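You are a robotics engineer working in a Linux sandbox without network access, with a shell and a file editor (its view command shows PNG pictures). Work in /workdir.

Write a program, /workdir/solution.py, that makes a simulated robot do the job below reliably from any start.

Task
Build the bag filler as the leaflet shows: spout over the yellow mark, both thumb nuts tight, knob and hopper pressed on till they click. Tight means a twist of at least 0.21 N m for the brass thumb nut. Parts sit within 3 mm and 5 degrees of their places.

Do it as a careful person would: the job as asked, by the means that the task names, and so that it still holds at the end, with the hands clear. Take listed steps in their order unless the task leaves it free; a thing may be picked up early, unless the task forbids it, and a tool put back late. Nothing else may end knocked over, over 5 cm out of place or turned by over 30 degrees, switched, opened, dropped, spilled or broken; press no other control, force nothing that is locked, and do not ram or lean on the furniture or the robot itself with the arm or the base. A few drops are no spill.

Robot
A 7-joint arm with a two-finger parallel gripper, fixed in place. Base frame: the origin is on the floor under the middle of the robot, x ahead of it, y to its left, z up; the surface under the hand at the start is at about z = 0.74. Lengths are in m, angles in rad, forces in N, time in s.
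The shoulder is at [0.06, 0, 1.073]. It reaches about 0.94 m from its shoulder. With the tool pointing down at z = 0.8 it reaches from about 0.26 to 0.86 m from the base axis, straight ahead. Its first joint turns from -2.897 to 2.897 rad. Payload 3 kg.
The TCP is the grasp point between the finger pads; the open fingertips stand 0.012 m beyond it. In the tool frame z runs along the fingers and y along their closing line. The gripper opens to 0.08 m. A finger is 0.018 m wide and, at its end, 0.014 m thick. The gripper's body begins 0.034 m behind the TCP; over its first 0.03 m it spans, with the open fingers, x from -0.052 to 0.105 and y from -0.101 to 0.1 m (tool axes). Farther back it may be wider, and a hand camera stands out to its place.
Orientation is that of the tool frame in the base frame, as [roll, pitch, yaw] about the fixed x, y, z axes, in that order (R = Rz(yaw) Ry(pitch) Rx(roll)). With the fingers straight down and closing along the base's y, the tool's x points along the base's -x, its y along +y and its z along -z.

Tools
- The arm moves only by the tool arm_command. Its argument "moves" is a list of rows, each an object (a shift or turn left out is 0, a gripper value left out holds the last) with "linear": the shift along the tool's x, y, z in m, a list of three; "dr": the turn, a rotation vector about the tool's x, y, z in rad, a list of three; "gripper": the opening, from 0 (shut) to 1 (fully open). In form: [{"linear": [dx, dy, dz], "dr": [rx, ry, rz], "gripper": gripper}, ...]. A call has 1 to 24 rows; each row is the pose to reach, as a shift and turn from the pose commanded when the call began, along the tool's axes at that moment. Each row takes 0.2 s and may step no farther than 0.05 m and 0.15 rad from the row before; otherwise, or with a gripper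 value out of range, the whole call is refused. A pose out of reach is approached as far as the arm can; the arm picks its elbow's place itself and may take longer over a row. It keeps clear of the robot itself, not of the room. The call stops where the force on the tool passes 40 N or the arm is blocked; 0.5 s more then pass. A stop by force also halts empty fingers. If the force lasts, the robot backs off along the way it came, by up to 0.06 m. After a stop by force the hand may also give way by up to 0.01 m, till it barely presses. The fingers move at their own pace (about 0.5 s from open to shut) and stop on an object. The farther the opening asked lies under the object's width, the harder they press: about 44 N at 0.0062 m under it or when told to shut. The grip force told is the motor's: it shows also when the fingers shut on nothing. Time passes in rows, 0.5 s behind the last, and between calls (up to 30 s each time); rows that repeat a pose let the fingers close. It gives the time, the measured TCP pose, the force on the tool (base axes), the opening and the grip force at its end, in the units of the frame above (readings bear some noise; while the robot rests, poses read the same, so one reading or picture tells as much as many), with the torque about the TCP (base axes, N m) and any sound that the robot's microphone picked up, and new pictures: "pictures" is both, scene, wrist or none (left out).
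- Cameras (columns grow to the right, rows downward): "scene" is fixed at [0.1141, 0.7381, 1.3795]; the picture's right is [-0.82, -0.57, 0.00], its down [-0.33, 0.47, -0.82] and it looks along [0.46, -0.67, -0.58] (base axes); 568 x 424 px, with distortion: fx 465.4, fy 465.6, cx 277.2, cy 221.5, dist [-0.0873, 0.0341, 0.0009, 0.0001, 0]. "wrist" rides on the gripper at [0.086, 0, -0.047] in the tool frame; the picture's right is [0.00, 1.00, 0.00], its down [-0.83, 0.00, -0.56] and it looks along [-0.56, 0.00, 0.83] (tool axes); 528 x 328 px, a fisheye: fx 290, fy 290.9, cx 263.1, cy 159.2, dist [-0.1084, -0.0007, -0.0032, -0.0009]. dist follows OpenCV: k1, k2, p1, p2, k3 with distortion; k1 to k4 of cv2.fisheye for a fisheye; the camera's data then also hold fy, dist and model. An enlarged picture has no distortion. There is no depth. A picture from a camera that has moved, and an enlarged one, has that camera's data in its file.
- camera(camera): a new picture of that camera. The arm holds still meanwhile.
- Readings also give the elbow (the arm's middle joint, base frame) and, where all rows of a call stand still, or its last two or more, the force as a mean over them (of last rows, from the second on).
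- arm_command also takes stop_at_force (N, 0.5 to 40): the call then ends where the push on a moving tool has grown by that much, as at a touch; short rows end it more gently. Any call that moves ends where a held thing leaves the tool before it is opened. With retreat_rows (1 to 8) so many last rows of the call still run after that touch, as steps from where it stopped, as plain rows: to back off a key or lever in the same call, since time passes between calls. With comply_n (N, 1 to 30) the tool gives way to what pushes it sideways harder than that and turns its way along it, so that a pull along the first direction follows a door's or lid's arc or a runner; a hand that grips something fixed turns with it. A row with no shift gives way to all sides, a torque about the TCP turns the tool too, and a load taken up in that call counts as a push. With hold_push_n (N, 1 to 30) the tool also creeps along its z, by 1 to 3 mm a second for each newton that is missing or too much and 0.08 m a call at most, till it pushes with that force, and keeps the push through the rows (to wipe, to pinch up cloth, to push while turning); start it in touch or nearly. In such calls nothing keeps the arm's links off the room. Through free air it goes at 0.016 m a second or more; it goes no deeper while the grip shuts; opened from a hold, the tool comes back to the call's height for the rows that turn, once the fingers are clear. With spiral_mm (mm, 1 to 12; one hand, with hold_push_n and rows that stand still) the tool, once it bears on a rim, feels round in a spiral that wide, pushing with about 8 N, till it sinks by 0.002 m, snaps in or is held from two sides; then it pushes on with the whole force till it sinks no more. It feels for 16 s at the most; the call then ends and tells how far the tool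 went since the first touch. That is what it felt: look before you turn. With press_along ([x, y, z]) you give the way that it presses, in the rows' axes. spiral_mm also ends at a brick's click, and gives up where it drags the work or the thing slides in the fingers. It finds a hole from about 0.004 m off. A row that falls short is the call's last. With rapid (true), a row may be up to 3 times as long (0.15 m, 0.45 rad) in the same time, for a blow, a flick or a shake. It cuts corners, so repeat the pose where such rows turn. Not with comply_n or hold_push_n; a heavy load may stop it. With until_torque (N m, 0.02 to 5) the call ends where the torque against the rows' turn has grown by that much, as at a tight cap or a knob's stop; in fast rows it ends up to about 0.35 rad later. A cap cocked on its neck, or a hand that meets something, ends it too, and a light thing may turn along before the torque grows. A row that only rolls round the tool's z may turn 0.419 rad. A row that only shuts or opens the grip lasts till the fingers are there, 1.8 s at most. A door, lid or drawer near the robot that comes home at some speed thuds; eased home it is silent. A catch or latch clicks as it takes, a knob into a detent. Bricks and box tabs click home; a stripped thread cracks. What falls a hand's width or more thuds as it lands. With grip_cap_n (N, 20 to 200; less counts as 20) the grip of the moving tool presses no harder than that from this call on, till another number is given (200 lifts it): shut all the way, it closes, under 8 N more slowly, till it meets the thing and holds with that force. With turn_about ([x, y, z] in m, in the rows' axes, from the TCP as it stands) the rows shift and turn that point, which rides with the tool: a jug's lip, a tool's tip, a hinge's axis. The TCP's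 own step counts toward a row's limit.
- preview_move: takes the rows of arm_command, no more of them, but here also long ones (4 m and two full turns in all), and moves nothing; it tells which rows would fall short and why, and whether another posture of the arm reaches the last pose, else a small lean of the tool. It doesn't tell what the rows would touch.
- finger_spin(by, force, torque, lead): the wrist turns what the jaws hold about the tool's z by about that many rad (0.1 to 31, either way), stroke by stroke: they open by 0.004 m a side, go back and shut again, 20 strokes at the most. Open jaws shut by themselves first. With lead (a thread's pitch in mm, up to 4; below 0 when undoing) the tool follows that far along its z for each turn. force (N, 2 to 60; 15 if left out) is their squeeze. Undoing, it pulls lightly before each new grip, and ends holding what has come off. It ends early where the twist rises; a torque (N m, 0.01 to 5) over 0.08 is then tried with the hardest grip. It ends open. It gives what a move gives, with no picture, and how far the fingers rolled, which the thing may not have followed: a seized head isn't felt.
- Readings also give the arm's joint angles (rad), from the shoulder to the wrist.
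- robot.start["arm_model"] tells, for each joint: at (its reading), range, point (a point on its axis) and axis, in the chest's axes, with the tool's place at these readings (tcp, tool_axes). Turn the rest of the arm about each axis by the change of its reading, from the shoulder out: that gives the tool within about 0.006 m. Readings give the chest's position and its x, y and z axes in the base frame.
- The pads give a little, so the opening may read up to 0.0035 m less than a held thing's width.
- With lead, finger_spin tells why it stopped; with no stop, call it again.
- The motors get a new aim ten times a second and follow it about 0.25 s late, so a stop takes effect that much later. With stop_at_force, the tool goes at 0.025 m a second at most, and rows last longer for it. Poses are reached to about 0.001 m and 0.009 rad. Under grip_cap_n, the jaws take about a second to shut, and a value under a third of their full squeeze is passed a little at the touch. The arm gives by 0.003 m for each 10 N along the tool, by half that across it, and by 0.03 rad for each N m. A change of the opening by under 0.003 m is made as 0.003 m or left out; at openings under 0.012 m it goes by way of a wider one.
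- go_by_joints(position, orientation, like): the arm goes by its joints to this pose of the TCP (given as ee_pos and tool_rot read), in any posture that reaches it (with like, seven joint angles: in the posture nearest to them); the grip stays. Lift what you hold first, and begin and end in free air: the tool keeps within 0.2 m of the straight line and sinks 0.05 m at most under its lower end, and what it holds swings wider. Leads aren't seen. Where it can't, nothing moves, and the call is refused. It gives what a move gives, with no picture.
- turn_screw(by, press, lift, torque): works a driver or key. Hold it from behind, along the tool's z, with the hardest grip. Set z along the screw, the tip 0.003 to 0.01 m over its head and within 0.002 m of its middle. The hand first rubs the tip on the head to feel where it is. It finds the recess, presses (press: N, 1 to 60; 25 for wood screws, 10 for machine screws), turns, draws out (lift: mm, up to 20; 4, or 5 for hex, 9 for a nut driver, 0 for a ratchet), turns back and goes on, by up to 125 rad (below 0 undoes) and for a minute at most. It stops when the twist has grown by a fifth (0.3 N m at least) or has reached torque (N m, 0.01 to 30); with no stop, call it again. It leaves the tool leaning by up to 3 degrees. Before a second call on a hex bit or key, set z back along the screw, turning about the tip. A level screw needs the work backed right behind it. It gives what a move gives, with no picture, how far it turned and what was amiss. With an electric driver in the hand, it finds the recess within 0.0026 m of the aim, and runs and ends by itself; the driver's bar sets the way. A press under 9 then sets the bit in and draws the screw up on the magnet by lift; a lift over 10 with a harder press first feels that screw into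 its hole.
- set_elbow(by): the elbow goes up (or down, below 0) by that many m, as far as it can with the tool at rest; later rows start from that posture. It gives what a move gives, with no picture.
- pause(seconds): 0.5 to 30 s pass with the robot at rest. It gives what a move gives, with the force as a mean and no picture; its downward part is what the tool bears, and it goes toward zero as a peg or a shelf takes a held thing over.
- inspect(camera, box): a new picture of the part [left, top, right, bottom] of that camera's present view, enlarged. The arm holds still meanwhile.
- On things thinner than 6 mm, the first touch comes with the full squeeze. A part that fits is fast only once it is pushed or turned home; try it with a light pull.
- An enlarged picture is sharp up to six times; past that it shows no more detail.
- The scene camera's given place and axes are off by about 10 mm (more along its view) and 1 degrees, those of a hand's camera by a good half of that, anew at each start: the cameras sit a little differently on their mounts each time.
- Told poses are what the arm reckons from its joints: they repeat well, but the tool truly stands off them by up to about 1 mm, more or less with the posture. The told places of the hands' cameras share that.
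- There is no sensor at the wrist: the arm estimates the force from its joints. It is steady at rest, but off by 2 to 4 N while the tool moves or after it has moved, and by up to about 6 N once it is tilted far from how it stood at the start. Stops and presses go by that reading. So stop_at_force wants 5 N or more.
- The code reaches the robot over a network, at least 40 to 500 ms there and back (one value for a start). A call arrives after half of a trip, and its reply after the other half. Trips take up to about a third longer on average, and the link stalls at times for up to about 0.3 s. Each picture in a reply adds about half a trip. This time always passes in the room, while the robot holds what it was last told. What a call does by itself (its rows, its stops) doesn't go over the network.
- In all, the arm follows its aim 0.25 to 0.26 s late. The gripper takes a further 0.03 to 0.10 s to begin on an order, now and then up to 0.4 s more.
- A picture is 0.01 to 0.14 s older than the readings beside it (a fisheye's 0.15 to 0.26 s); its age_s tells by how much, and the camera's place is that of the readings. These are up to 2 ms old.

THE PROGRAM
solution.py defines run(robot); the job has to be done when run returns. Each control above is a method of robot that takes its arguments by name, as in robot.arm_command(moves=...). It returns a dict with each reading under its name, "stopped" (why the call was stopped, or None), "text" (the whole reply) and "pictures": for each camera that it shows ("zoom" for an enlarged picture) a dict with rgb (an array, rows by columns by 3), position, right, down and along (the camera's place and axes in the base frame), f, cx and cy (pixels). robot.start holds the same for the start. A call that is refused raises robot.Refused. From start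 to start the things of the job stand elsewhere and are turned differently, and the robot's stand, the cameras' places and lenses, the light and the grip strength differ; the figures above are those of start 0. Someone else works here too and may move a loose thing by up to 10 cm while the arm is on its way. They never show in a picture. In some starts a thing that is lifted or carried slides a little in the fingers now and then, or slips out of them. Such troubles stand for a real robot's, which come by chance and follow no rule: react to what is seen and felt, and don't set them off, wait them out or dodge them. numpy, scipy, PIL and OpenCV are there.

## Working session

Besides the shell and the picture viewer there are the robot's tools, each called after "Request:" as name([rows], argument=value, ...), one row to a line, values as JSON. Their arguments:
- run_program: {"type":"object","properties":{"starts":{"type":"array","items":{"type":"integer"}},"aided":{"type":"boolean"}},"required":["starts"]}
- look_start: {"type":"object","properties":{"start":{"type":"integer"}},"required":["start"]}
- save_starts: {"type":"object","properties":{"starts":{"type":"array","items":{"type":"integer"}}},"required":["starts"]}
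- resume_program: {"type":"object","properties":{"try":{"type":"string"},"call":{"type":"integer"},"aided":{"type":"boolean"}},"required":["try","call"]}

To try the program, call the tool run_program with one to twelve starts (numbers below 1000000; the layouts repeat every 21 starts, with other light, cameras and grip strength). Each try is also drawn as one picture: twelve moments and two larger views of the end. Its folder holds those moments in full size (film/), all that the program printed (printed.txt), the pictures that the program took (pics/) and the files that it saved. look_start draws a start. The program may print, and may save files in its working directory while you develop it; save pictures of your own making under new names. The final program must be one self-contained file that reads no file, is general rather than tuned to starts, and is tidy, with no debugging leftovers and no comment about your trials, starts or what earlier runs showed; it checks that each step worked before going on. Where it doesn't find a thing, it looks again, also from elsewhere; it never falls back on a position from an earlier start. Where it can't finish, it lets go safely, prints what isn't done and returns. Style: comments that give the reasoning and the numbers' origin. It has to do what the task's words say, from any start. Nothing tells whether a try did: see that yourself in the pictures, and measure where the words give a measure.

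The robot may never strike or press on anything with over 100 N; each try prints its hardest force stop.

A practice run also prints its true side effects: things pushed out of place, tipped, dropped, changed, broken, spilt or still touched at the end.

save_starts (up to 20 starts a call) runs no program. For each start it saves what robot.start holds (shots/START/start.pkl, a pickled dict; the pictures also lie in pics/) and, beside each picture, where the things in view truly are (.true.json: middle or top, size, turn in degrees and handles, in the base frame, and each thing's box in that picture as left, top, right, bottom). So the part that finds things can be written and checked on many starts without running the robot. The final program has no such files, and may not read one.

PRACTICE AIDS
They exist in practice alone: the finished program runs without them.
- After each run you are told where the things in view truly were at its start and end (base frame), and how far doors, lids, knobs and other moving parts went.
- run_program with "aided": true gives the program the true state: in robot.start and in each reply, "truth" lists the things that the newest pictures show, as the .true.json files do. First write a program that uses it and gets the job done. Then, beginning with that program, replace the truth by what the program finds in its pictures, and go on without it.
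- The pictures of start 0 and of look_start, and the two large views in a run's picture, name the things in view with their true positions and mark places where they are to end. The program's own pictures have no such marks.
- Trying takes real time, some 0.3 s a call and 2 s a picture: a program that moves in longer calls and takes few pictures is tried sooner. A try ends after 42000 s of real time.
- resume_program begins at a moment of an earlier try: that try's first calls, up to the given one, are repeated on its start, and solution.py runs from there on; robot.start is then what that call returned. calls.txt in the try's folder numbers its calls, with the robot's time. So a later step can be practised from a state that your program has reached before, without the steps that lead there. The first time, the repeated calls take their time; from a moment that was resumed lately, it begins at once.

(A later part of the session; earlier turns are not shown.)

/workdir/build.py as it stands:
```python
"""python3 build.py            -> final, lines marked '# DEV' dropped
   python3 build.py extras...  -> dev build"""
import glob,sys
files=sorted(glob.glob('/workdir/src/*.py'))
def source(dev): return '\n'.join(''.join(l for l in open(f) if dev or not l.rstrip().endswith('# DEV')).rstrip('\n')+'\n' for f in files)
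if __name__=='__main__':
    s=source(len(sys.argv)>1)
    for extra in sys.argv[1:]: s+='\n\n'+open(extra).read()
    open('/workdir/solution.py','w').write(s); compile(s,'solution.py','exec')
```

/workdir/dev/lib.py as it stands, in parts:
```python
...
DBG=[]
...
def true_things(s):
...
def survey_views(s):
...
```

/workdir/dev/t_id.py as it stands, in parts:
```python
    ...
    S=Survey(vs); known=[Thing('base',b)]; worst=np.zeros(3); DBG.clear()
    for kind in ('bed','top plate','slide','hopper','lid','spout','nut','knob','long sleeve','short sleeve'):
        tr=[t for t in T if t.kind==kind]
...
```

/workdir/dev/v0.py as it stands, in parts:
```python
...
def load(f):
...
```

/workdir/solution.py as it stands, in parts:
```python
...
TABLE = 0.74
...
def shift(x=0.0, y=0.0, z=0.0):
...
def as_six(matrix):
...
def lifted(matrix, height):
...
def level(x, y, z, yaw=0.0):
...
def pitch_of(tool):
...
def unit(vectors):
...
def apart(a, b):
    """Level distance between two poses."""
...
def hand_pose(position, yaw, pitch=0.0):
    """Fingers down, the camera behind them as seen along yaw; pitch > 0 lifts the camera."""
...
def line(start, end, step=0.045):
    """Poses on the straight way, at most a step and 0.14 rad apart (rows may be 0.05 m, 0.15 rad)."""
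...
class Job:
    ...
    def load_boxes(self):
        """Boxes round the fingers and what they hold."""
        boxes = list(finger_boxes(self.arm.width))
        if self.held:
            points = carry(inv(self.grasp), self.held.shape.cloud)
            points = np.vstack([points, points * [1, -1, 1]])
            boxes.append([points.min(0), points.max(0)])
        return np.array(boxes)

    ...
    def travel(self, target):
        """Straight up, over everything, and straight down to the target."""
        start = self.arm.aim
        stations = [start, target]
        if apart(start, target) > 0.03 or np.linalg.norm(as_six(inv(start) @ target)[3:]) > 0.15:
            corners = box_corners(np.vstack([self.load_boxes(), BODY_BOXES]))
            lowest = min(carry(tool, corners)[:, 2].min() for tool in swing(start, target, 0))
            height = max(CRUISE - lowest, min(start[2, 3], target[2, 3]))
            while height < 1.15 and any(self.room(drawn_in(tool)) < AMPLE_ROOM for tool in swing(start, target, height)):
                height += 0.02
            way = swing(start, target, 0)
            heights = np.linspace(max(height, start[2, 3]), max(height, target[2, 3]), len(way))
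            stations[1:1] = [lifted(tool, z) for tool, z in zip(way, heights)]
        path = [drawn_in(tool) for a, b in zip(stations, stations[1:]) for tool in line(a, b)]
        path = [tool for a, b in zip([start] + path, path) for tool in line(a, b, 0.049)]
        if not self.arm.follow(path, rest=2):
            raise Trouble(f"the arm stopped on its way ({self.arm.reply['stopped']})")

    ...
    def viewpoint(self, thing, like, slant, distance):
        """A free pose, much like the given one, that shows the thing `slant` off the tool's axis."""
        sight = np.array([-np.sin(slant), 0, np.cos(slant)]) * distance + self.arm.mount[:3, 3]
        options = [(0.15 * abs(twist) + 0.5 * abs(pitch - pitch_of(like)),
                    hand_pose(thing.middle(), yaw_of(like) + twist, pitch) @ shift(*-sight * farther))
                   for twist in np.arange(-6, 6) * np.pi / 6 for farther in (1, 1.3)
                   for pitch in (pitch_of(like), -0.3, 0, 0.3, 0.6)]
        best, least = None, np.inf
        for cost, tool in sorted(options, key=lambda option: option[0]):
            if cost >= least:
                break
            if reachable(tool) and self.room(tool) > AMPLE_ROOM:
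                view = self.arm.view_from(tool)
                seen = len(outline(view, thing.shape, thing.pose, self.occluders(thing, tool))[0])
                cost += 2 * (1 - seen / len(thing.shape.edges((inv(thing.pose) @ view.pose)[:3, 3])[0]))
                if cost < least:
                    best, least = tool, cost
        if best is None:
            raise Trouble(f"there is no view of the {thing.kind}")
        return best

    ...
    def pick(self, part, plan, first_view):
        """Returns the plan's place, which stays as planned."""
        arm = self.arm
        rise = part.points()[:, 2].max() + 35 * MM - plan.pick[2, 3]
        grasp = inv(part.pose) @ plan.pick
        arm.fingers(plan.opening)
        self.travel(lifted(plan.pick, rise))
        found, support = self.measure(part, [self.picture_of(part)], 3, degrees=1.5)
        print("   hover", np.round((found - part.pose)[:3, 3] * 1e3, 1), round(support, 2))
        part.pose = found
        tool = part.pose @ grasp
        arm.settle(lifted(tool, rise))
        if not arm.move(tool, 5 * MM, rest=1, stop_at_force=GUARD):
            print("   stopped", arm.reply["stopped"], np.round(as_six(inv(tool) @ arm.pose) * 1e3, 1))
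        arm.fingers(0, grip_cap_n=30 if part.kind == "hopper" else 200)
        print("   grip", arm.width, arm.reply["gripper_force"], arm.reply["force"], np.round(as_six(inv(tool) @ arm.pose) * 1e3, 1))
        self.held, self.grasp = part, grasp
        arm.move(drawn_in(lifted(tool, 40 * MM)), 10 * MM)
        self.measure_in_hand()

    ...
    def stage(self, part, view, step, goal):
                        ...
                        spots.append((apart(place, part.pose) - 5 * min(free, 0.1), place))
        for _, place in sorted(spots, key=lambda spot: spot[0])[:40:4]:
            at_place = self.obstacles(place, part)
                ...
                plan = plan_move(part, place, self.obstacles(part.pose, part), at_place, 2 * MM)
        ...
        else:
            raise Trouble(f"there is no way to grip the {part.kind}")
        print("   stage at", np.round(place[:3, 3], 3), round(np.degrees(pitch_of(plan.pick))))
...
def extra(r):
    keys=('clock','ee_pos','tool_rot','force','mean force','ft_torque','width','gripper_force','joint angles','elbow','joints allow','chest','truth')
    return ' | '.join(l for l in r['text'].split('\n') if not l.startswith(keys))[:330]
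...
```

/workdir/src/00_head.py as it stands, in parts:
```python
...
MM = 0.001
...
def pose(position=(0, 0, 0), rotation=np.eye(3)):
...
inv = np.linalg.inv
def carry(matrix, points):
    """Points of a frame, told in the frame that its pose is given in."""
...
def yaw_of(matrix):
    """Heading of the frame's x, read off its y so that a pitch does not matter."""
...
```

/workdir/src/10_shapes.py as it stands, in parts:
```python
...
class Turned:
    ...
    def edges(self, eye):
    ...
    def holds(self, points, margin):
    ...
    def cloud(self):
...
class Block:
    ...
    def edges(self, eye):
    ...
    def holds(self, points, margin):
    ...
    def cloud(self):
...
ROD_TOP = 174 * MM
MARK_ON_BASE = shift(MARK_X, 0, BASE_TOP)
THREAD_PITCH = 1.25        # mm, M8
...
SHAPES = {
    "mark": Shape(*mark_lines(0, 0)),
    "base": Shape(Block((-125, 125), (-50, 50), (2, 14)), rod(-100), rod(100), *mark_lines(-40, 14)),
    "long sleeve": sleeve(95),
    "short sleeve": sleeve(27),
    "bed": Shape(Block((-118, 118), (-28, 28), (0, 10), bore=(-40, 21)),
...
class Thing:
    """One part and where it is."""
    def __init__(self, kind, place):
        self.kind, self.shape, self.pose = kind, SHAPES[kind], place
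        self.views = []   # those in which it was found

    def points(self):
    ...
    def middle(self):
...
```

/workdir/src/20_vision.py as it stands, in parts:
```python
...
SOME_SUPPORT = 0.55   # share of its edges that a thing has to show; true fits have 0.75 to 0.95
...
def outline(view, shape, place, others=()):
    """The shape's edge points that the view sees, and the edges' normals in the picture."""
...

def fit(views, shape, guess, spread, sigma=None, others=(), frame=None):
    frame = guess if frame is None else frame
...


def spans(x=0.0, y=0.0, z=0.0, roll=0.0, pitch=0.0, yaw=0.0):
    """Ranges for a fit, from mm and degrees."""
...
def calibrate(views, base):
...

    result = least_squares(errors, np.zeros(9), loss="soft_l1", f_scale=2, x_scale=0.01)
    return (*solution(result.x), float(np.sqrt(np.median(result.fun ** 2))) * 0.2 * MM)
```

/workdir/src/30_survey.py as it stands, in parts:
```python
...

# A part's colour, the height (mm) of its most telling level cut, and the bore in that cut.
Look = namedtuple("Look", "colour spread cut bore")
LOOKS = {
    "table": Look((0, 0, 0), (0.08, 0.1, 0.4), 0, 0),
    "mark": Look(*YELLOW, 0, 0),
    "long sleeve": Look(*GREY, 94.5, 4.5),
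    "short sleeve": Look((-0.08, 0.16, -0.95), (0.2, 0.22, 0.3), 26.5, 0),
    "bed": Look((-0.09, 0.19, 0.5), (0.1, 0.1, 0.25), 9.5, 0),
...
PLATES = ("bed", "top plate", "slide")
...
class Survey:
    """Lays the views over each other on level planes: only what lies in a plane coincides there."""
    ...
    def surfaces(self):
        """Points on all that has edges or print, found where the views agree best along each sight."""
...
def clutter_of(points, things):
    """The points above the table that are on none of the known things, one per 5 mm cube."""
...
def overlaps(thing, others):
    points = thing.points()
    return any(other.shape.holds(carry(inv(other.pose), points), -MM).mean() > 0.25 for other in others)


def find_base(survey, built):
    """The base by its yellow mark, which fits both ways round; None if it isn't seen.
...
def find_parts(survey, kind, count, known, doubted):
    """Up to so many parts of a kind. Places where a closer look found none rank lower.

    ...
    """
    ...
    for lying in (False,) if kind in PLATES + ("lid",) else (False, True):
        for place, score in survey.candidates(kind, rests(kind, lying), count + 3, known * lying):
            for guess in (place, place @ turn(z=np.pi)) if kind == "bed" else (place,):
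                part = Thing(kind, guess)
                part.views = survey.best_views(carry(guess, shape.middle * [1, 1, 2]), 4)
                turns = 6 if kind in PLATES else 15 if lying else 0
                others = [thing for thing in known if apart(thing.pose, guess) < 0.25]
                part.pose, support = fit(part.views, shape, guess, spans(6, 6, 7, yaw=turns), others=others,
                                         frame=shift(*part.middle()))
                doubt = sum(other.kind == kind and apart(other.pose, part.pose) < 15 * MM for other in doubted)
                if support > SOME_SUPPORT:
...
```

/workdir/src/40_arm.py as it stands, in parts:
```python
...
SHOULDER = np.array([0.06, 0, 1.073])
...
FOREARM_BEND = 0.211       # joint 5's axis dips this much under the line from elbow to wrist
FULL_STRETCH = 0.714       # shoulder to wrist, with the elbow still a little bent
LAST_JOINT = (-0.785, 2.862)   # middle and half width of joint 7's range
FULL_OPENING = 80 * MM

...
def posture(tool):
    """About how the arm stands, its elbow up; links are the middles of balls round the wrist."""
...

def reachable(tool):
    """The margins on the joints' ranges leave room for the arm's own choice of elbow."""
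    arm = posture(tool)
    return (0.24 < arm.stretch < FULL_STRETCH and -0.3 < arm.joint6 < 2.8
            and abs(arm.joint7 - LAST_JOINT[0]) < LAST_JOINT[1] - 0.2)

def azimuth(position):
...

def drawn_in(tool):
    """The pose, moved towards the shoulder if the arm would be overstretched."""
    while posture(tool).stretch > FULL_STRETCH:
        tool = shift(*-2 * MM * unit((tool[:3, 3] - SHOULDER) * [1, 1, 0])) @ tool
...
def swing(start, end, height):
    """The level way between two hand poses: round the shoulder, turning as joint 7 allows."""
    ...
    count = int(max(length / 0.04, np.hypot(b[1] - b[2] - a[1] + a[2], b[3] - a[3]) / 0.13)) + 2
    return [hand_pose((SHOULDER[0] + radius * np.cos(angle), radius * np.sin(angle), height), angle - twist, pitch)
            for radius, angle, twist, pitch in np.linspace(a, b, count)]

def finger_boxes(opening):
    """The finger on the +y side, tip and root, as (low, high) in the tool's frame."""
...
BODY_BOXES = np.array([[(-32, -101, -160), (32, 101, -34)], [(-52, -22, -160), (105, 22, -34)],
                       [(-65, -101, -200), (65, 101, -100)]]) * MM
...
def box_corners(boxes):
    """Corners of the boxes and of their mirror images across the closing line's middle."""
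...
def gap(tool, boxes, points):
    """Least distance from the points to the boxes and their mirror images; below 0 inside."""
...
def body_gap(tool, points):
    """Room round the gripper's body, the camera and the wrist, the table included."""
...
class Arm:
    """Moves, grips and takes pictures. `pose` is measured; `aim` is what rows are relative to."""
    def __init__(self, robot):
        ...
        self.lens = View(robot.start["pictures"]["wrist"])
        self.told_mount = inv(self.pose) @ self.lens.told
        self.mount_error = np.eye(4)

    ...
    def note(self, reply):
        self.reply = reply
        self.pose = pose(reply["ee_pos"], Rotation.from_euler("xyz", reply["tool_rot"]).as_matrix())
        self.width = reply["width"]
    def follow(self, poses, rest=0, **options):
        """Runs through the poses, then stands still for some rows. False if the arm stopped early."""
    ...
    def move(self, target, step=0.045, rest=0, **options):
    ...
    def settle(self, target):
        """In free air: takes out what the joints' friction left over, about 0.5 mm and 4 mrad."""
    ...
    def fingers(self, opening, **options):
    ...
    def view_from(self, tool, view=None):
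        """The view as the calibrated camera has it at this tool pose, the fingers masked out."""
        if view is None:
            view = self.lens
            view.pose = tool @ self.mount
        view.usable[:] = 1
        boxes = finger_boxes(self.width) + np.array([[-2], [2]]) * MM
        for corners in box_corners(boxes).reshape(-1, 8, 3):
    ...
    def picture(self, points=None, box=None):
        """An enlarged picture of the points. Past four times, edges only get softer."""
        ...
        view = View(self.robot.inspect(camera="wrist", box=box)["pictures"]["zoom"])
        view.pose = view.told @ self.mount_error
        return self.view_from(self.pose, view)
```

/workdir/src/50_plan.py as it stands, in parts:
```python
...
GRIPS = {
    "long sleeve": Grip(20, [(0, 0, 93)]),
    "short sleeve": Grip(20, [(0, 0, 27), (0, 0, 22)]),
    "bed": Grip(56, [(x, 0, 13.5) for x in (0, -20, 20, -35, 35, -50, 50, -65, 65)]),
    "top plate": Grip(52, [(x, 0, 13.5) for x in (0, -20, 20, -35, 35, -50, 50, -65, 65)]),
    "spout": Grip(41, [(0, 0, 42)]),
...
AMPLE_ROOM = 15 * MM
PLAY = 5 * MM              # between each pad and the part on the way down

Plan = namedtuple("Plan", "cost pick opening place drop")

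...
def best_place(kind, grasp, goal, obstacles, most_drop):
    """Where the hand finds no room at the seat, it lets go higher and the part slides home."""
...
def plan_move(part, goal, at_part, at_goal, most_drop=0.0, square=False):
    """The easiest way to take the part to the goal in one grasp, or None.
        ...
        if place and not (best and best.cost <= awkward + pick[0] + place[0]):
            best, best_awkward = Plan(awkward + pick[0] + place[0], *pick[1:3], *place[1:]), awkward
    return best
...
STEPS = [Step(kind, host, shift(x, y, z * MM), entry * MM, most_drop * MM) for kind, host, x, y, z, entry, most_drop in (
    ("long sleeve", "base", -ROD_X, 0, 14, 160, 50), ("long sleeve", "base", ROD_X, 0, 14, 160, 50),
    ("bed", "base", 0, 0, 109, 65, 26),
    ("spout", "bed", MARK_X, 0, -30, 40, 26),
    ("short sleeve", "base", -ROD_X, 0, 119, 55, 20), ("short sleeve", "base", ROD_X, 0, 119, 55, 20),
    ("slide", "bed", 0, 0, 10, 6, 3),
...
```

View /workdir/pics/m.png

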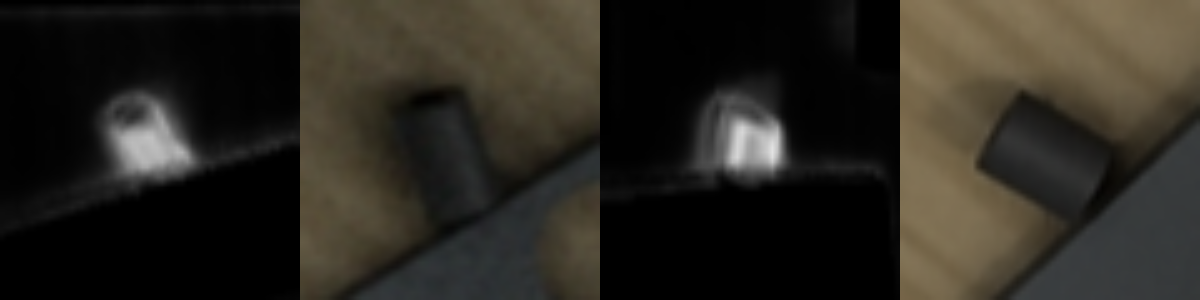

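```bash
cd /workdir; sed -i 's/rests(kind, lying), count + 3, known \* lying)/rests(kind, lying), count + (10 if lying else 4), known * lying)/; s/Look((-0.08, 0.16, -0.95), (0.2, 0.22, 0.3), 26.5, 0)/Look((-0.1, 0.2, -1.0), (0.2, 0.22, 0.35), 26.5, 0)/' src/30_survey.py; cd dev; grep -h -A12 '"short sleeve"' ../shots/5/pics/000_scene.true.json ../shots/10/pics/000_scene.true.json | tr -d ' \n' | cut -c1-900; python3 - <<'E'
from lib import *
for s in (5,10):
    for t in json.load(open(f'/workdir/shots/{s}/pics/000_scene.true.json'))['things']:
        if t['name']=='short sleeve' and t['tilt']>45: print('\n',t)
    vs,b=survey_views(s); T=true_things(s); S=Survey(vs); k='short sleeve'
    t=[t for t in T if t.kind==k and t.pose[2,2]<.9][0]; known=[x for x in T if x is not t]; DBG.clear()
    g=find_parts(S,k,1,known,[]); print(np.round(g[0].middle(),4),np.degrees(yaw_of(g[0].pose)))
    print([(l,round(np.linalg.norm(p.middle()-t.middle())*1e3),round(a,2),round(c,2)) for k,l,p,a,c in DBG if c>.5])
E
```

```text
{"time_s":0.0,"things":[{"name":"fillerbase","centre":[0.573,0.205,0.827],"size":[0.25,0.1,0.174],"yaw":-89.0,"tilt":0,"foot_top_z":[0.74,0.914],"box":[228,145,318,266]},{"name":"longsleeve","centre":[0.745,0.289,0.795],"size":[0.02,0.02,0.095],"yaw":89.0,"tilt":0,"foot_top_z":[0.748,0.843],"box":[188,183,202,217]},{"name":"shortsleeve","centre":[0.58,0.468,0.749],"size":[0.02,0.02,0.027],"yaw":149.0,"tilt":90,"foot_top_z":[0.736,0.762],"box":[195,289,210,302]},{"name":"longsleeve","centre":[0.743,0.109,0.795],"size":[0.02,0.02,0.095],"yaw":89.0,"tilt":0,"foot_top_z":[0.748,0.843],"box":[237,144,246,177]},{"name":"shortsleeve","centre":[0.762,0.374,0.753],"size":[0.02,0.02,0.027],"yaw":36.0,"tilt":0,"foot_top_z":[0.74,0.767],"box":[164,224,174,238]},{"name":"whiteslidebed","centre":[0.581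,0.381,0.748],"size":[0.236,0.056,0.016],"yaw":-1.0,"tilt":0,"foot_top_z":[0.74,0.756],"box":[180,237

 {'name': 'short sleeve', 'centre': [0.58, 0.468, 0.749], 'size': [0.02, 0.02, 0.027], 'yaw': 149.0, 'tilt': 90, 'foot_top_z': [0.736, 0.762], 'box': [195, 289, 210, 302]}
[0.7616 0.3718 0.7551] 1.3785405184812964e-16
[(False, 206, 0.63, 0.72), (False, 515, 0.54, 0.85)]

 {'name': 'short sleeve', 'centre': [0.759, 0.466, 0.749], 'size': [0.02, 0.02, 0.027], 'yaw': -173.0, 'tilt': 90, 'foot_top_z': [0.736, 0.762], 'box': [105, 290, 120, 307]}
[0.4725 0.1357 0.7532] 3.244858084624474e-16
[(False, 437, 0.7, 0.97)]
```

```bash
cd /workdir; python3 - <<'E'
p='src/30_survey.py'; s=open(p).read()
s=s.replace('''    points = thing.points()
    return any(other.shape.holds(carry(inv(other.pose), points), -MM).mean() > 0.25 for other in others)
''','''    core = 0.7 * thing.points() + 0.3 * thing.middle()
    return any(other.shape.holds(carry(inv(other.pose), core)).mean() > 0.2 for other in others)
''')
open(p,'w').write(s)
E
cd dev; sed -i "s/('bed','top plate','slide','hopper','lid','spout','nut','knob','long sleeve','short sleeve')/list(LOOKS)[2:]/" t_id.py; python3 - <<'E'
p='/workdir/src/30_survey.py'; s=open(p).read()
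i=s.index('LOOKS = {'); j=s.index('}\nPLATES')
L={l.split(':')[0].strip().strip('"'):l for l in s[i:j].split('\n')[1:-1]}
order=['table','mark','bed','top plate','slide','hopper','lid','spout','nut','knob','long sleeve','short sleeve']
s=s[:i]+'LOOKS = {\n'+''.join(L[k]+'\n' for k in order)+s[j:]
s=s.replace("and the bore in that cut.","and the bore in that cut.\n# Parts are sought in this order, the large ones first.")
open(p,'w').write(s)
E
(python3 t_id.py 0 3 4 5 8 10 > a.txt 2>&1 &  python3 t_id.py 12 13 14 15 17 18 > b.txt 2>&1; wait); cut -c1-330 a.txt b.txt
```

```text
0 base [ 4. -7.] -1 t5 [1.3 1.1 3.1] lying searched {'short sleeve'} 34
3 base [ 5. -1.] -0 t4 [1.9 1.9 1.9] lying searched set() 29
4 base [1. 4.] 1 t6 [1.1 1.  2.1] lying searched set() 28
5 base [2. 2.] -0 t5 [1.1 2.4 1.6] lying searched {'short sleeve'} 32
8 base [-2. -3.] 0 t4 [0.8 0.8 1.9] lying searched set() 30
10 base [ 5. -6.] -0 t5 [1.6 0.7 2.3] lying searched {'short sleeve'} 38
12 base [-4. -5.] 0 t5 MISS long sleeve 0.181 [(False, 181, 0.75, 0.79), (False, 181, 0.46, 0.8), (False, 1011, 0.42, 0.37), (False, 4, 0.4, 0.0), (False, 15, 0.39, 0.0), (False, 1027, 0.37, 0.42), (True, 702, 0.65, 0.59), (True, 271, 0.56, 0.54), (True, 349, 0.55, 0.63), (True, 697, 0.54, 0.61), (True, 693, 0.53, 0.61), (True, 
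13 base [0. 1.] 1 t4 [1.2 0.8 1.5] lying searched set() 28
14 base [-4.  4.] 0 t4 [1.4 1.2 1.8] lying searched set() 27
15 base [-0. -3.] 1 t5 [1.4 2.4 1.8] lying searched set() 29
17 base [2. 8.] -0 t5 [0.7 1.1 1.3] lying searched set() 31
18 base [0. 5.] 1 t6 [1.3 1.8 2.7] lying searched {'long sleeve'} 38
```

```bash
cd /workdir/runs; ls 009_start0 | head -20; tail -25 009_start0/printed.txt | cut -c1-260; tail -4 009_start0/calls.txt | cut -c1-900; grep -rh "out of reach" --include=printed.txt . | cut -c1-400 | head -5
```

```text
calls.txt
film
film.png
fits.pkl
pics
printed.txt
solution.py
   plan 1.6 -10 0
   hover [2.9 1.8 0. ] 0.17
   grip 0.0 32.7 [0.7, 0.9, 0.3] [ 0.3 -0.1 -0.   0.8  1.5  1.2]
   in hand [ 3.3 -0.   2.9  0.  14.4 -0. ] 0.24
   host [-0.1 -0.9 -0.   0.   0.  -6.9] 0.74
   in hand [ 0.6  0.3  0.5 -0.  -5.4  0. ] 0.41
   down stopped in row 4: the force on the tool changed by as much as was asked; the commanded pose now lies on the row's line, as far along as the tool got [-0.5 -0.7 43.2] [0.9, 0.7, 0.8] stopped in row 4: the force on the tool changed by as much as was aske
   check [-0.   1.6  3.9  0.  -0.  -0. ] 0.11
short sleeve 249.8 51
Traceback (most recent call last):
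  File "solution.py", line 1100, in run
    print(st.kind,job.arm.reply['clock'],round(_t.process_time())); job.mount(st)
                                                                    ~~~~~~~~~^^^^
  File "solution.py", line 1001, in mount
    view = self.inspect_part(part)
  File "solution.py", line 930, in inspect_part
    self.travel(self.viewpoint(part, like, 0.3, 0.18 + 0.6 * np.ptp(part.shape.cloud, axis=0).max()))
    ~~~~~~~~~~~^^^^^^^^^^^^^^^^^^^^^^^^^^^^^^^^^^^^^^^^^^^^^^^^^^^^^^^^^^^^^^^^^^^^^^^^^^^^^^^^^^^^^^
  File "solution.py", line 874, in travel
    raise Trouble(f"the arm stopped on its way ({self.arm.reply['stopped']})")
<run_path>.Trouble: the arm stopped on its way (None)
151 248.2 s arm_command
152 249.8 s arm_command
153 249.9 s inspect
154 252.8 s arm_command
out of reach, approached as far as the a
```

```bash
cd /workdir; python3 - <<'E'
p='src/40_arm.py'; s=open(p).read()
s=s.replace('''FULL_STRETCH = 0.714       # shoulder to wrist, with the elbow still a little bent
''','''FULL_STRETCH = 0.714       # shoulder to wrist, with the elbow still a little bent
EASY_STRETCH = 0.695       # on the way, where the elbow may not be at its best place
''')
s=s.replace('''def reachable(tool):''','''def reachable(tool, stretch=FULL_STRETCH):''').replace("0.24 < arm.stretch < FULL_STRETCH","0.24 < arm.stretch < stretch")
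s=s.replace('''def drawn_in(tool):''','''def drawn_in(tool, stretch=EASY_STRETCH):''').replace("while posture(tool).stretch > FULL_STRETCH:","while posture(tool).stretch > stretch:")
s=s.replace('''def drawn_in(''','''def around(radius, angle, z, pitch=0.0, twist=0.0):
    """A hand pose by its distance and azimuth from the shoulder."""
    return hand_pose((SHOULDER[0] + radius * np.cos(angle), radius * np.sin(angle), z), angle - twist, pitch)


def drawn_in(''')
s=s.replace('''    return [hand_pose((SHOULDER[0] + radius * np.cos(angle), radius * np.sin(angle), height), angle - twist, pitch)
            for radius, angle, twist, pitch in np.linspace(a, b, count)]''','''    return [around(radius, angle, height, pitch, twist) for radius, angle, twist, pitch in np.linspace(a, b, count)]''')
s=s.replace('''        view.pose = view.told @ self.mount_error
        return self.view_from(self.pose, view)''','''        return self.view_from(self.pose, view)''')
s=s.replace('''        if view is None:
            view = self.lens
            view.pose = tool @ self.mount
''','''        if view is None:
            view = self.lens
            view.told = tool @ self.told_mount
        view.pose = view.told @ self.mount_error
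''')
open(p,'w').write(s)
p='src/50_plan.py'; s=open(p).read()
s=s.replace('"cost pick opening place drop"','"cost pick opening grasp place drop"').replace("*pick[1:3], *place[1:]","*pick[1:], *place[1:]")
open(p,'w').write(s)
E
cat > src/60_job.py <<'E'

# ---------------------------------------------------------------------------------------------
# The workplace: what is where, and getting about in it
# ---------------------------------------------------------------------------------------------

CRUISE = TABLE + ROD_TOP + 18 * MM   # nothing hangs lower than this on the way
SURVEY_HEIGHT = 1.08                 # the fingertips pass 70 mm over the leaning leaflets
SURVEY_BOX = [113, 0, 413, 300]      # 60 degrees across: neighbouring views overlap by half

# Turn from the azimuth, pitch, height over the mark and distance back from it. Turns round the
# tool's axis tell the camera's place, and different heights tell its direction.
CALIBRATION_POSES = [(0, 0.3, 0.28, 0), (0, 0, 0.2, 0.05), (0, -0.2, 0.25, 0.12), (-1.5, 0, 0.2, 0.03),
                     (-1.5, 0, 0.34, 0.03), (1.5, 0, 0.34, 0.03), (1.5, 0, 0.2, 0.03), (3, 0, 0.2, 0), (3, 0, 0.32, 0)]


class Trouble(Exception):
    """Something is not as the plan has it."""


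class Workplace:
    def __init__(self, robot):
        self.arm = Arm(robot)
        self.loose = []                   # parts still to be mounted
        self.built = []                   # the base and all that is on it
        self.doubted = []                 # parts that a closer look did not bear out
        self.clutter = np.zeros((0, 3))   # points on everything else
        self.bare = np.zeros((0, 2))      # level places with bare table round them
        self.held = self.grasp = None     # the part in the fingers, and the tool's pose in its frame
        self.surveys = 0

    def things(self, without=None):
        return [thing for thing in self.loose + self.built if thing not in (without, self.held)]

    def obstacles(self, near, without=None, radius=0.3):
        points = np.vstack([self.clutter] + [thing.points() for thing in self.things(without)])
        return points[np.linalg.norm(points[:, :2] - near[:2, 3], axis=1) < radius]

    def load_boxes(self):
        """Boxes round the fingers and what they hold."""
        boxes = list(finger_boxes(self.arm.width))
        if self.held:
            points = carry(inv(self.grasp), self.held.shape.cloud)
            points = np.vstack([points, points * [1, -1, 1]])
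            boxes.append([points.min(0), points.max(0)])
        return np.array(boxes)

    def room(self, tool):
        points = self.obstacles(tool)
        return min(body_gap(tool, points), gap(tool, self.load_boxes(), points))

    def route(self, target, stretch):
        """Straight up, over everything, and straight down to the target."""
        start = self.arm.aim
        stations = [start, target]
        if apart(start, target) > 0.03 or np.linalg.norm(as_six(inv(start) @ target)[3:]) > 0.15:
            way = swing(start, target, 0)
            corners = box_corners(np.vstack([self.load_boxes(), BODY_BOXES]))
            height = max(CRUISE - min(carry(tool, corners)[:, 2].min() for tool in way), min(start[2, 3], target[2, 3]))
            while height < 1.15 and any(self.room(drawn_in(lifted(tool, height))) < AMPLE_ROOM for tool in way):
                height += 0.02
            heights = np.linspace(max(height, start[2, 3]), max(height, target[2, 3]), len(way))
            stations[1:1] = [lifted(tool, z) for tool, z in zip(way, heights)]
        path = [tool for a, b in zip(stations, stations[1:]) for tool in line(a, b)]
        # Close to its two ends the way may be as far out as they are.
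        ends = [(end[2, 3], posture(end).stretch, end) for end in (start, target)]
        path = [drawn_in(tool, max([stretch] + [far + MM - 0.3 * max(0, tool[2, 3] - z - 0.05) - apart(tool, end)
                                                for z, far, end in ends])) for tool in path]
        return [tool for a, b in zip([start] + path, path) for tool in line(a, b, 0.049)]

    def travel(self, target):
        """Where a row falls short, the rest of the way is taken nearer to the shoulder."""
        for stretch in EASY_STRETCH - np.array([0, 0.02, 0.04]):
            arrived = self.arm.follow(self.route(target, stretch), rest=2)
            self.feel_for_part()
            if arrived:
                return
            if self.arm.reply["stopped"]:
                break
        raise Trouble("the arm was stopped on its way")

    def feel_for_part(self):
        """Empty jaws shut all the way. The hopper's wall is too thin to tell by that."""
        if self.held and self.arm.width < GRIPS[self.held.kind].width * MM / 2 - 2 * MM:
            kind, self.held = self.held.kind, None
            raise Trouble(f"the {kind} slipped out of the fingers")

    # ----- Looking from near by -----

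    def occluders(self, thing, tool):
        others = [other for other in self.things(thing) if apart(other.pose, thing.pose) < 0.25]
        if self.held and self.held is not thing:
            others.append(Thing(self.held.kind, tool @ inv(self.grasp)))
        return others

    def viewpoint(self, thing, like):
        """A free pose, much like the given one, that shows as much of the thing's edges as can be."""
        distance = 0.16 + 0.45 * (thing.shape.high - thing.shape.low).max()
        options = []
        # The camera looks 0.6 rad off the tool's axis. Past a held plate it has to look sideways.
        for twist, pitch, aside, farther in itertools.product(np.arange(-3, 5) * np.pi / 4, (pitch_of(like), -0.3, 0, 0.4),
                                                              (0, -0.7, 0.7), (1, 1.35)):
            sight = unit(np.array([-0.5, aside, 0.87])) * distance * farther + self.arm.mount[:3, 3]
            options.append((0.15 * abs(twist) + 0.5 * abs(pitch - pitch_of(like)) + 0.3 * abs(aside) + 0.3 * (farther - 1),
                            hand_pose(thing.middle(), yaw_of(like) + twist, pitch) @ shift(*-sight)))
        best, least = None, np.inf
        for cost, tool in sorted(options, key=lambda option: option[0]):
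            if cost >= least:
                break
            if reachable(tool, EASY_STRETCH) and self.room(tool) > AMPLE_ROOM:
                view = self.arm.view_from(tool)
                seen = len(outline(view, thing.shape, thing.pose, self.occluders(thing, tool))[0])
                cost += 2 * (1 - seen / len(thing.shape.edges((inv(thing.pose) @ view.pose)[:3, 3])[0]))
                if cost < least:
                    best, least = tool, cost
        if best is None:
            raise Trouble(f"there is no view of the {thing.kind}")
        return best

    def picture_of(self, thing, margin=10 * MM):
        corners = thing.shape.corners + np.sign(thing.shape.corners - thing.shape.middle) * margin
        return self.arm.picture(carry(thing.pose, corners))

    def measure(self, thing, views, across, up=0.0, degrees=0.0):
        """Fits a thing at rest within so many mm and degrees; returns pose and support."""
        if thing.kind not in PLATES + ("base",) and abs(thing.pose[2, 2]) > 0.9:
            degrees = 0
        return fit(views, thing.shape, thing.pose, spans(across, across, up, yaw=degrees),
                   others=self.occluders(thing, self.arm.pose), frame=shift(*thing.middle()))

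    def move_base(self, place):
        change = place @ inv(self.built[0].pose)
        for thing in self.built:
            thing.pose = change @ thing.pose

    # ----- Looking round -----

    def ring(self, radius, pitch, first, last):
        angles = np.linspace(first, last, int((last - first) / 0.36) + 2)
        if azimuth(self.arm.aim[:3, 3]) > angles.mean():
            angles = angles[::-1]
        views = []
        for angle in angles:
            self.travel(drawn_in(around(radius, angle, SURVEY_HEIGHT, pitch)))
            views.append(self.arm.picture(box=SURVEY_BOX))
        return views

    def calibrate(self, base):
        self.built = [Thing("base", base)]
        mark = Thing("mark", base @ MARK_ON_BASE)
        views = []
        for twist, pitch, height, back in CALIBRATION_POSES:
            yaw = azimuth(mark.pose[:3, 3]) + twist
            self.travel(drawn_in(hand_pose(carry(level(*mark.pose[:3, 3], yaw), [-back, 0, height]), yaw, pitch)))
            views.append(self.picture_of(mark, 25 * MM))
        solution = calibrate(views, base)
        if solution is None:
            self.built = []
            raise Trouble("the yellow mark is not where it seemed to be")
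        self.arm.mount_error, self.built[0].pose = solution

    def look_round(self):
        """Finds the base, all parts that aren't on it yet and the clutter; each time from other places.

        The inner ring of views covers the whole table. The outer one looks steeply at its far
        half, beside and behind the base, where small parts stand in front of the leaflet.
        """
        odd, wider = self.surveys % 2, 0.1 * min(self.surveys, 3)
        self.surveys += 1
        self.arm.fingers(FULL_OPENING)
        views = self.ring(0.42 + 0.06 * odd, 0.25 + 0.1 * odd, -1.3 - wider, 1.5 + wider / 2)
        base = find_base(Survey(views), self.built)
        if not self.built:
            if base is None:
                raise Trouble("the base is not to be seen")
            self.calibrate(base)
            views = [self.arm.view_from(None, view) for view in views]
        elif base is not None and apart(base, self.built[0].pose) > 4 * MM:
            self.move_base(base)
        towards = azimuth(self.built[0].pose[:3, 3])
        views += self.ring(0.7 - 0.05 * odd, 0.2, towards - 1.1 - wider, towards + 0.6 + wider)
        survey = Survey(views)
        self.loose = []
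        for kind in filter(GRIPS.get, LOOKS):
            missing = sum(step.kind == kind for step in STEPS[len(self.built) - 1:])
            if missing:
                self.loose += find_parts(survey, kind, missing, self.things(), self.doubted)
        self.clutter, self.bare = clutter_of(survey.surfaces(), self.things()), survey.bare
E
cat > src/70_mount.py <<'E'

# ---------------------------------------------------------------------------------------------
# The job
# ---------------------------------------------------------------------------------------------

GUARD = 8        # N; the force reading is off by up to 4 N on the move
TIGHT = 0.3      # N m: well over the 0.21 asked for
ATTEMPTS = 5     # for each step


class Job(Workplace):

    # ----- Picking and setting down -----

    def see_in_hand(self):
        """The part's pose in the tool's frame. The pads centre it; it can still slide and tip."""
        part = self.held
        part.pose = self.arm.pose @ inv(self.grasp)
        found, support = fit([self.picture_of(part)], part.shape, part.pose,
                             spans(8, 0.5, 10, pitch=8, yaw=1 * (part.kind in PLATES)), frame=self.arm.pose)
        return inv(self.arm.pose) @ found, support

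    def follow_slide(self):
        """Corrects the grasp by what the part has moved since it was gripped; True if it has.

        Comparing with the first sight cancels the fit's bias along the line of sight.
        """
        seen, support = self.see_in_hand()
        if support < 0.6 * self.first_support:
            raise Trouble(f"the {self.held.kind} is no longer as it was gripped")
        change = inv(self.first_sight) @ seen
        corners = self.held.shape.corners
        moved = np.linalg.norm(carry(change, corners) - corners, axis=1).max() > 1.2 * MM
        say("slide", as_six(seen @ inv(self.first_sight)) * 1e3, support, moved)  # DEV
        if moved:
            self.grasp, self.first_sight = inv(change) @ self.grasp, seen
        return moved

    def pick(self, part, plan):
        arm = self.arm
        part.pose = plan.pick @ inv(plan.grasp)
        rise = part.points()[:, 2].max() + 35 * MM - plan.pick[2, 3]
        arm.fingers(plan.opening)
        self.travel(lifted(plan.pick, rise))
        view = self.picture_of(part)
        found, support = self.measure(part, [view], 6, degrees=4)
        say("hover", (found - part.pose)[:3, 3] * 1e3, support, part.points()[:, 2].min())  # DEV
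        if support < SOME_SUPPORT:
            self.doubted.append(part)
            raise Trouble(f"the {part.kind} is not where it was seen")
        part.pose = found
        tool = part.pose @ plan.grasp
        arm.move(lifted(tool, 15 * MM), 12 * MM, rest=1, stop_at_force=GUARD)
        if not arm.reply["stopped"]:
            arm.settle(lifted(tool, 15 * MM))
            arm.move(tool, 4 * MM, rest=1, stop_at_force=GUARD)
        if np.linalg.norm((arm.pose - tool)[:3, 3]) > 2.5 * MM:
            raise Trouble(f"the fingers did not get round the {part.kind}")
        # Thin plastic is gripped gently.
        arm.fingers(0, grip_cap_n=30 if part.kind == "hopper" else 200)
        say("grip", arm.width * 1e3, arm.reply["gripper_force"], arm.reply["force"], as_six(inv(tool) @ arm.pose) * 1e3)  # DEV
        if abs(arm.width - GRIPS[part.kind].width * MM + MM) > 3.5 * MM:
            arm.fingers(plan.opening)
            self.doubted.append(part)
            raise Trouble(f"what the fingers felt was not the {part.kind}")
        self.held, self.grasp = part, plan.grasp
        self.first_sight, self.first_support = self.see_in_hand()
        say("first", as_six(self.first_sight @ self.grasp) * 1e3, self.first_support)  # DEV
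        # Slowly, till it is off a peg (22 mm high) that it may stand on.
        arm.move(lifted(tool, 30 * MM), 10 * MM)
        self.feel_for_part()

    def let_go(self):
        self.arm.fingers(GRIPS[self.held.kind].width * MM + PLAY + 2 * MM)
        self.held = None
        self.arm.move(lifted(self.arm.aim, 30 * MM), 15 * MM)

    def free_places(self, part):
        """Upright poses on the bare table within easy reach; roomy and near ones first."""
        taken, bare = cKDTree(self.obstacles(part.pose, part, 2.0)[:, :2]), cKDTree(self.bare)
        places = []
        for radius, angle in itertools.product(np.arange(0.36, 0.66, 0.04), np.arange(-1.5, 1.5, 0.1)):
            for twist in (0, np.pi / 2) if part.kind in PLATES else (0,):
                place = level(*around(radius, angle, TABLE)[:3, 3], angle + twist)
                ground = carry(place, part.shape.cloud[::7])[:, :2]
                free = taken.query(ground)[0].min()
                if free > 25 * MM and bare.query(ground)[0].max() < 15 * MM:
                    places.append((apart(place, part.pose) - 6 * min(free, 0.11) + abs(radius - 0.5), place))
        return [place for _, place in sorted(places, key=lambda pair: pair[0])]

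    def set_down(self, tool):
        part = self.held
        place = tool @ inv(self.grasp)
        self.travel(lifted(tool, 30 * MM))
        self.follow_slide()
        self.travel(lifted(place, 15 * MM) @ self.grasp)
        self.arm.move(lifted(place, -MM) @ self.grasp, 2 * MM, stop_at_force=GUARD)
        part.pose = place
        self.let_go()

    def put_aside(self, part, suits=lambda moved: True):
        """Stands the part on a free place that suits; False if there is no way to."""
        for place in self.free_places(part)[:12:4]:
            if suits(Thing(part.kind, place)):
                plan = plan_move(part, place, self.obstacles(part.pose, part), self.obstacles(place, part))
                if plan:
                    say("aside", part.kind, place[:3, 3] * 1e3, np.degrees(pitch_of(plan.pick)))  # DEV
                    self.pick(part, plan)
                    self.set_down(plan.place)
                    return True
        return False

    def riders(self, part):
        """The loose things that stand on a part."""
        return [thing for thing in self.loose if thing is not part
                and part.shape.holds(carry(inv(part.pose), thing.pose[:3, 3] - [0, 0, 5 * MM]))]

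    def fetch(self, step, goal):
        """Takes up a part for the step. Where no one grasp will do, it is first stood elsewhere."""
        def plan_for(thing):
            return plan_move(thing, goal, self.obstacles(thing.pose, part), self.obstacles(goal, part),
                             step.most_drop, square=step.kind == "nut")

        parts = [thing for thing in self.loose if thing.kind == step.kind]
        if not parts:
            raise Trouble(f"no {step.kind} is to be seen")
        # The highest first: that one stands on something, and may be in the other's way.
        part = max(parts, key=lambda thing: round(thing.middle()[2] / 0.003) - apart(thing.pose, goal))
        for rider in self.riders(part):
            if not self.put_aside(rider):
                raise Trouble(f"the {rider.kind} stands on the {part.kind}")
        for _ in range(4):
            plan = plan_for(part)
            if plan:
                say("plan", plan.cost, np.degrees([pitch_of(plan.pick), pitch_of(plan.place)]), plan.drop * 1e3, posture(plan.pick).stretch * 1e3)  # DEV
                self.pick(part, plan)
                return plan
            if not self.put_aside(part, plan_for):
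                near = cKDTree(part.points())
                neighbours = sorted(((near.query(thing.points())[0].min(), thing) for thing in self.loose
                                     if thing is not part and not self.riders(thing)), key=lambda pair: pair[0])
                if not any(self.put_aside(thing) for distance, thing in neighbours[:3] if distance < 0.08):
                    break
        self.doubted.append(part)
        raise Trouble(f"there is no way to grip the {part.kind}")

    # ----- Mounting -----

    def find_host(self, host, like):
        self.travel(self.viewpoint(host, like))
        found, support = self.measure(host, [self.picture_of(host)], 5, degrees=3)
        say("host", as_six(inv(host.pose) @ found) * 1e3, support)  # DEV
        if support < 0.45:
            raise Trouble(f"the {host.kind} is not where it was")
        if host is self.built[0]:
            self.move_base(found)
        host.pose = found

    def set_on(self, step, host, plan):
        """Lowers the held part till it bears on its host, or may slide the rest of the way."""
        arm, part = self.arm, self.held
        seat = inv(host.pose) @ plan.place @ inv(plan.grasp)

        def tool_at(height):
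            return lifted(host.pose @ seat, height) @ self.grasp

        for _ in range(3):
            self.find_host(host, plan.place)
            for _ in range(4):
                self.travel(tool_at(step.entry + 20 * MM))
                if not self.follow_slide():
                    break
            arm.move(tool_at(step.entry + 4 * MM), 5 * MM, rest=1, stop_at_force=GUARD)
            if not arm.reply["stopped"]:
                arm.settle(tool_at(step.entry + 4 * MM))
                end = plan.drop or -2 * MM
                if arm.move(tool_at(max(step.entry - 6 * MM, end)), 1.5 * MM, stop_at_force=GUARD):
                    arm.move(tool_at(end), 4 * MM, stop_at_force=GUARD)
            self.feel_for_part()
            height = (arm.pose - tool_at(0))[2, 3]
            say("down", (arm.pose - tool_at(0))[:3, 3] * 1e3, arm.reply["force"])  # DEV
            if height < step.entry + (3 * MM if part.kind in ("nut", "knob", "hopper") else -3 * MM):
                return tool_at(0)
            arm.move(tool_at(step.entry + 20 * MM), 10 * MM)
        raise Trouble(f"the {part.kind} does not go on")

    def screw_down(self, seated):
        arm = self.arm
        for _ in range(7):
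            arm.note(arm.robot.finger_spin(by=31, force=15, torque=TIGHT, lead=THREAD_PITCH))
            arm.aim = arm.pose
            say("spin", (arm.pose - seated)[:3, 3] * 1e3, arm.width * 1e3)  # DEV
            if (arm.pose - seated)[2, 3] < 1.5 * MM:
                break

    def press(self, seated, force):
        arm = self.arm
        arm.move(lifted(seated, -14 * MM), 1.0 * MM, stop_at_force=force)
        say("press", (arm.pose - seated)[:3, 3] * 1e3, arm.reply["force"])  # DEV

    def check(self, part):
        self.travel(self.viewpoint(part, self.arm.aim))
        view = self.picture_of(part)
        found, support = self.measure(part, [view], 1.5, 6, 1)
        say("check", as_six(inv(part.pose) @ found) * 1e3, support)  # DEV

    def mount(self, step):
        host = next(thing for thing in self.built if thing.kind == step.host)
        plan = self.fetch(step, host.pose @ step.seat)
        part = self.held
        seated = self.set_on(step, host, plan)
        if part.kind == "nut":
            self.screw_down(seated)
        if part.kind in ("knob", "hopper"):
            self.press(seated, 35 if part.kind == "knob" else 12)
        self.let_go()
        part.pose = host.pose @ step.seat
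        self.loose.remove(part)
        self.built.append(part)
        self.check(part)
        if part.kind == "hopper":
            top = hand_pose(carry(part.pose, [0, 0, part.shape.height + 12 * MM]), yaw_of(plan.place))
            self.arm.fingers(73 * MM)
            self.travel(lifted(top, 15 * MM))
            self.press(top, 35)
            self.arm.move(lifted(self.arm.aim, 30 * MM), 10 * MM)
            self.check(part)

    def free_hand(self):
        """Stands what is held on the table, and leaves the hand open in free air."""
        if self.held:
            part = self.held
            self.arm.move(lifted(self.arm.aim, 20 * MM), 10 * MM)
            for place in self.free_places(part)[:12]:
                spot = best_place(part.kind, self.grasp, place, self.obstacles(place, part), 0)
                if spot:
                    self.travel(lifted(spot[1], 40 * MM))
                    self.arm.move(lifted(spot[1], -MM), 3 * MM, stop_at_force=GUARD)
                    self.let_go()
                    break
        self.travel(drawn_in(lifted(self.arm.aim, max(0, SURVEY_HEIGHT - self.arm.aim[2, 3]))))

    def build(self):
        """After any trouble the whole workplace is looked over anew."""
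        troubles = []
        while len(self.built) <= len(STEPS):
            try:
                if troubles or not self.surveys:
                    self.free_hand()
                    self.look_round()
                self.mount(STEPS[len(self.built) - 1])
                troubles = []
            except Trouble as trouble:
                print(f"Trouble: {trouble}.")
                troubles.append(trouble)
                if len(troubles) == ATTEMPTS:
                    return


def run(robot):
    job = Job(robot)
    job.build()
    job.free_hand()
    left = STEPS[max(len(job.built) - 1, 0):]
    print("Not done: " + ", ".join(step.kind for step in left) + "." if left else "The bag filler is built.")
E
python3 - <<'E'
p='/workdir/src/20_vision.py'; s=open(p).read()
s=s.replace('''    return (*solution(result.x), float(np.sqrt(np.median(result.fun ** 2))) * 0.2 * MM)''','''    return solution(result.x) if np.median(np.abs(result.fun)) < 4 else None''')
open(p,'w').write(s)
p='/workdir/src/30_survey.py'; s=open(p).read()
s=s.replace('''                doubt = sum(''','''                if abs(part.points()[:, 2].min() - TABLE) < 4 * MM:
                    part.pose = lifted(part.pose, TABLE - part.points()[:, 2].min())
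                doubt = sum(''')
s=s.replace("part.views = survey","views = survey").replace("fit(part.views,","fit(views,")
open(p,'w').write(s)
p='/workdir/src/10_shapes.py'; s=open(p).read()
s=s.replace("        self.views = []   # those in which it was found\n","")
open(p,'w').write(s)
E
cat > dev/debug.py <<'E'
import pickle as _pk, time as _t
_LOG=[]; DBG=[]; _T0=_t.time(); _N=[0]; _SURV=[]
def _f(x):
    if isinstance(x,(str,bool,np.bool_)): return str(x)
    if np.ndim(x): return '['+' '.join(f'{v:.1f}' for v in np.ravel(x))+']'
    return f'{x:.3g}'
def say(*a): print('  ',*map(_f,a),f'#{len(_LOG)-1}',flush=True)
def extra(r):
    keys=('clock','ee_pos','tool_rot','force:','mean force','ft_torque','width','gripper_force','joint angles','elbow','joints allow','chest','truth')
    return ' | '.join(l for l in r['text'].split('\n') if l and not l.startswith(keys))[:420].replace("the force on the tool changed by as much as was asked; the commanded pose now lies on the row's line, as far along as the tool got",'FORCE')
class _Spy:
    def __init__(s,r): s.r=r; s.start=r.start; s.Refused=r.Refused
    def __getattr__(s,name):
        def call(**k):
            _N[0]+=1; r=getattr(s.r,name)(**k)
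            if name not in('inspect','camera'):
                e=extra(r)
                if r.get('stopped') or name!='arm_command' or any(w in e for w in('reach','sound','click','thud','spiral','hear')): print('     >',_N[0],name,e,flush=True)
            return r
        return call
def _pack(v): return dict(png=cv2.imencode('.jpg',v.rgb.astype(np.uint8),[1,97])[1],usable=cv2.imencode('.png',v.usable)[1],focal=v.focal,centre=v.centre,told=v.told,pose=v.pose)
_fit=fit; _QUIET=[0]
def fit(views,shape,guess,spread,sigma=None,others=(),frame=None):
    r=_fit(views,shape,guess,spread,sigma,others,frame)
    kind=[k for k,v in SHAPES.items() if v is shape][0]
    if not _QUIET[0]:
        _LOG.append(dict(kind=kind,guess=guess,spread=spread,sigma=sigma,frame=frame,others=[(o.kind,o.pose) for o in others],found=r[0],support=r[1],views=[_pack(v) for v in views]))
    return r
_surf=Survey.surfaces
def _s(self): _SURV.append([_pack(v) for v in self.views]); return _surf(self)
Survey.surfaces=_s
_look=Workplace.look_round
def _l(self):
    _QUIET[0]=1
    try: _look(self)
    finally: _QUIET[0]=0
    print('SURVEY',_stamp(self),_f(as_six(self.arm.mount_error)*1e3),' '.join(t.kind[:3]+_f(t.middle()*1e3).replace('.0','') for t in self.things()),flush=True)
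Workplace.look_round=_l
def _stamp(j): return f"call {_N[0]} sim {j.arm.reply['clock']:.0f} cpu {_t.process_time():.0f} real {_t.time()-_T0:.0f}"
_STATES={}
_mount=Job.mount
def _m(self,step):
    print(step.kind.upper(),_stamp(self),flush=True); a=self.arm
    _STATES[_N[0]]=dict(loose=[(t.kind,t.pose) for t in self.loose],built=[(t.kind,t.pose) for t in self.built],clutter=self.clutter,bare=self.bare,aim=a.aim,mount_error=a.mount_error,told_mount=a.told_mount,surveys=self.surveys,lens=dict(rgb=np.zeros(a.lens.rgb.shape,np.uint8),f=a.lens.focal[0],fy=a.lens.focal[1],cx=a.lens.centre[0],cy=a.lens.centre[1],model='fisheye',dist=a.lens.dist,position=[0,0,0],right=[1,0,0],down=[0,1,0],along=[0,0,1]))
    return _mount(self,step)
Job.mount=_m
_run=run; RESUME=None
def run(robot):
    spy=_Spy(robot)
    if RESUME:
        st=_pk.load(open(f'/workdir/runs/{RESUME[0]}/states.pkl','rb'))[RESUME[1]]; _N[0]=RESUME[1]
        spy.start=dict(robot.start,pictures={'wrist':st['lens']}); init=Workplace.__init__
        def _i(self,r):
            init(self,r); self.loose=[Thing(*t) for t in st['loose']]; self.built=[Thing(*t) for t in st['built']]
            self.clutter,self.bare,self.surveys=st['clutter'],st['bare'],st['surveys']; a=self.arm; a.aim,a.mount_error,a.told_mount=st['aim'],st['mount_error'],st['told_mount']
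        Workplace.__init__=_i
    try: _run(spy)
    finally:
        print('END real',round(_t.time()-_T0))
        for n,o in(('fits',_LOG),('states',_STATES),('surveys',_SURV)): _pk.dump(o,open(n+'.pkl','wb'))
E
python3 build.py dev/debug.py; python3 -m pyflakes solution.py 2>/dev/null | head
```

```text
(no output)
```

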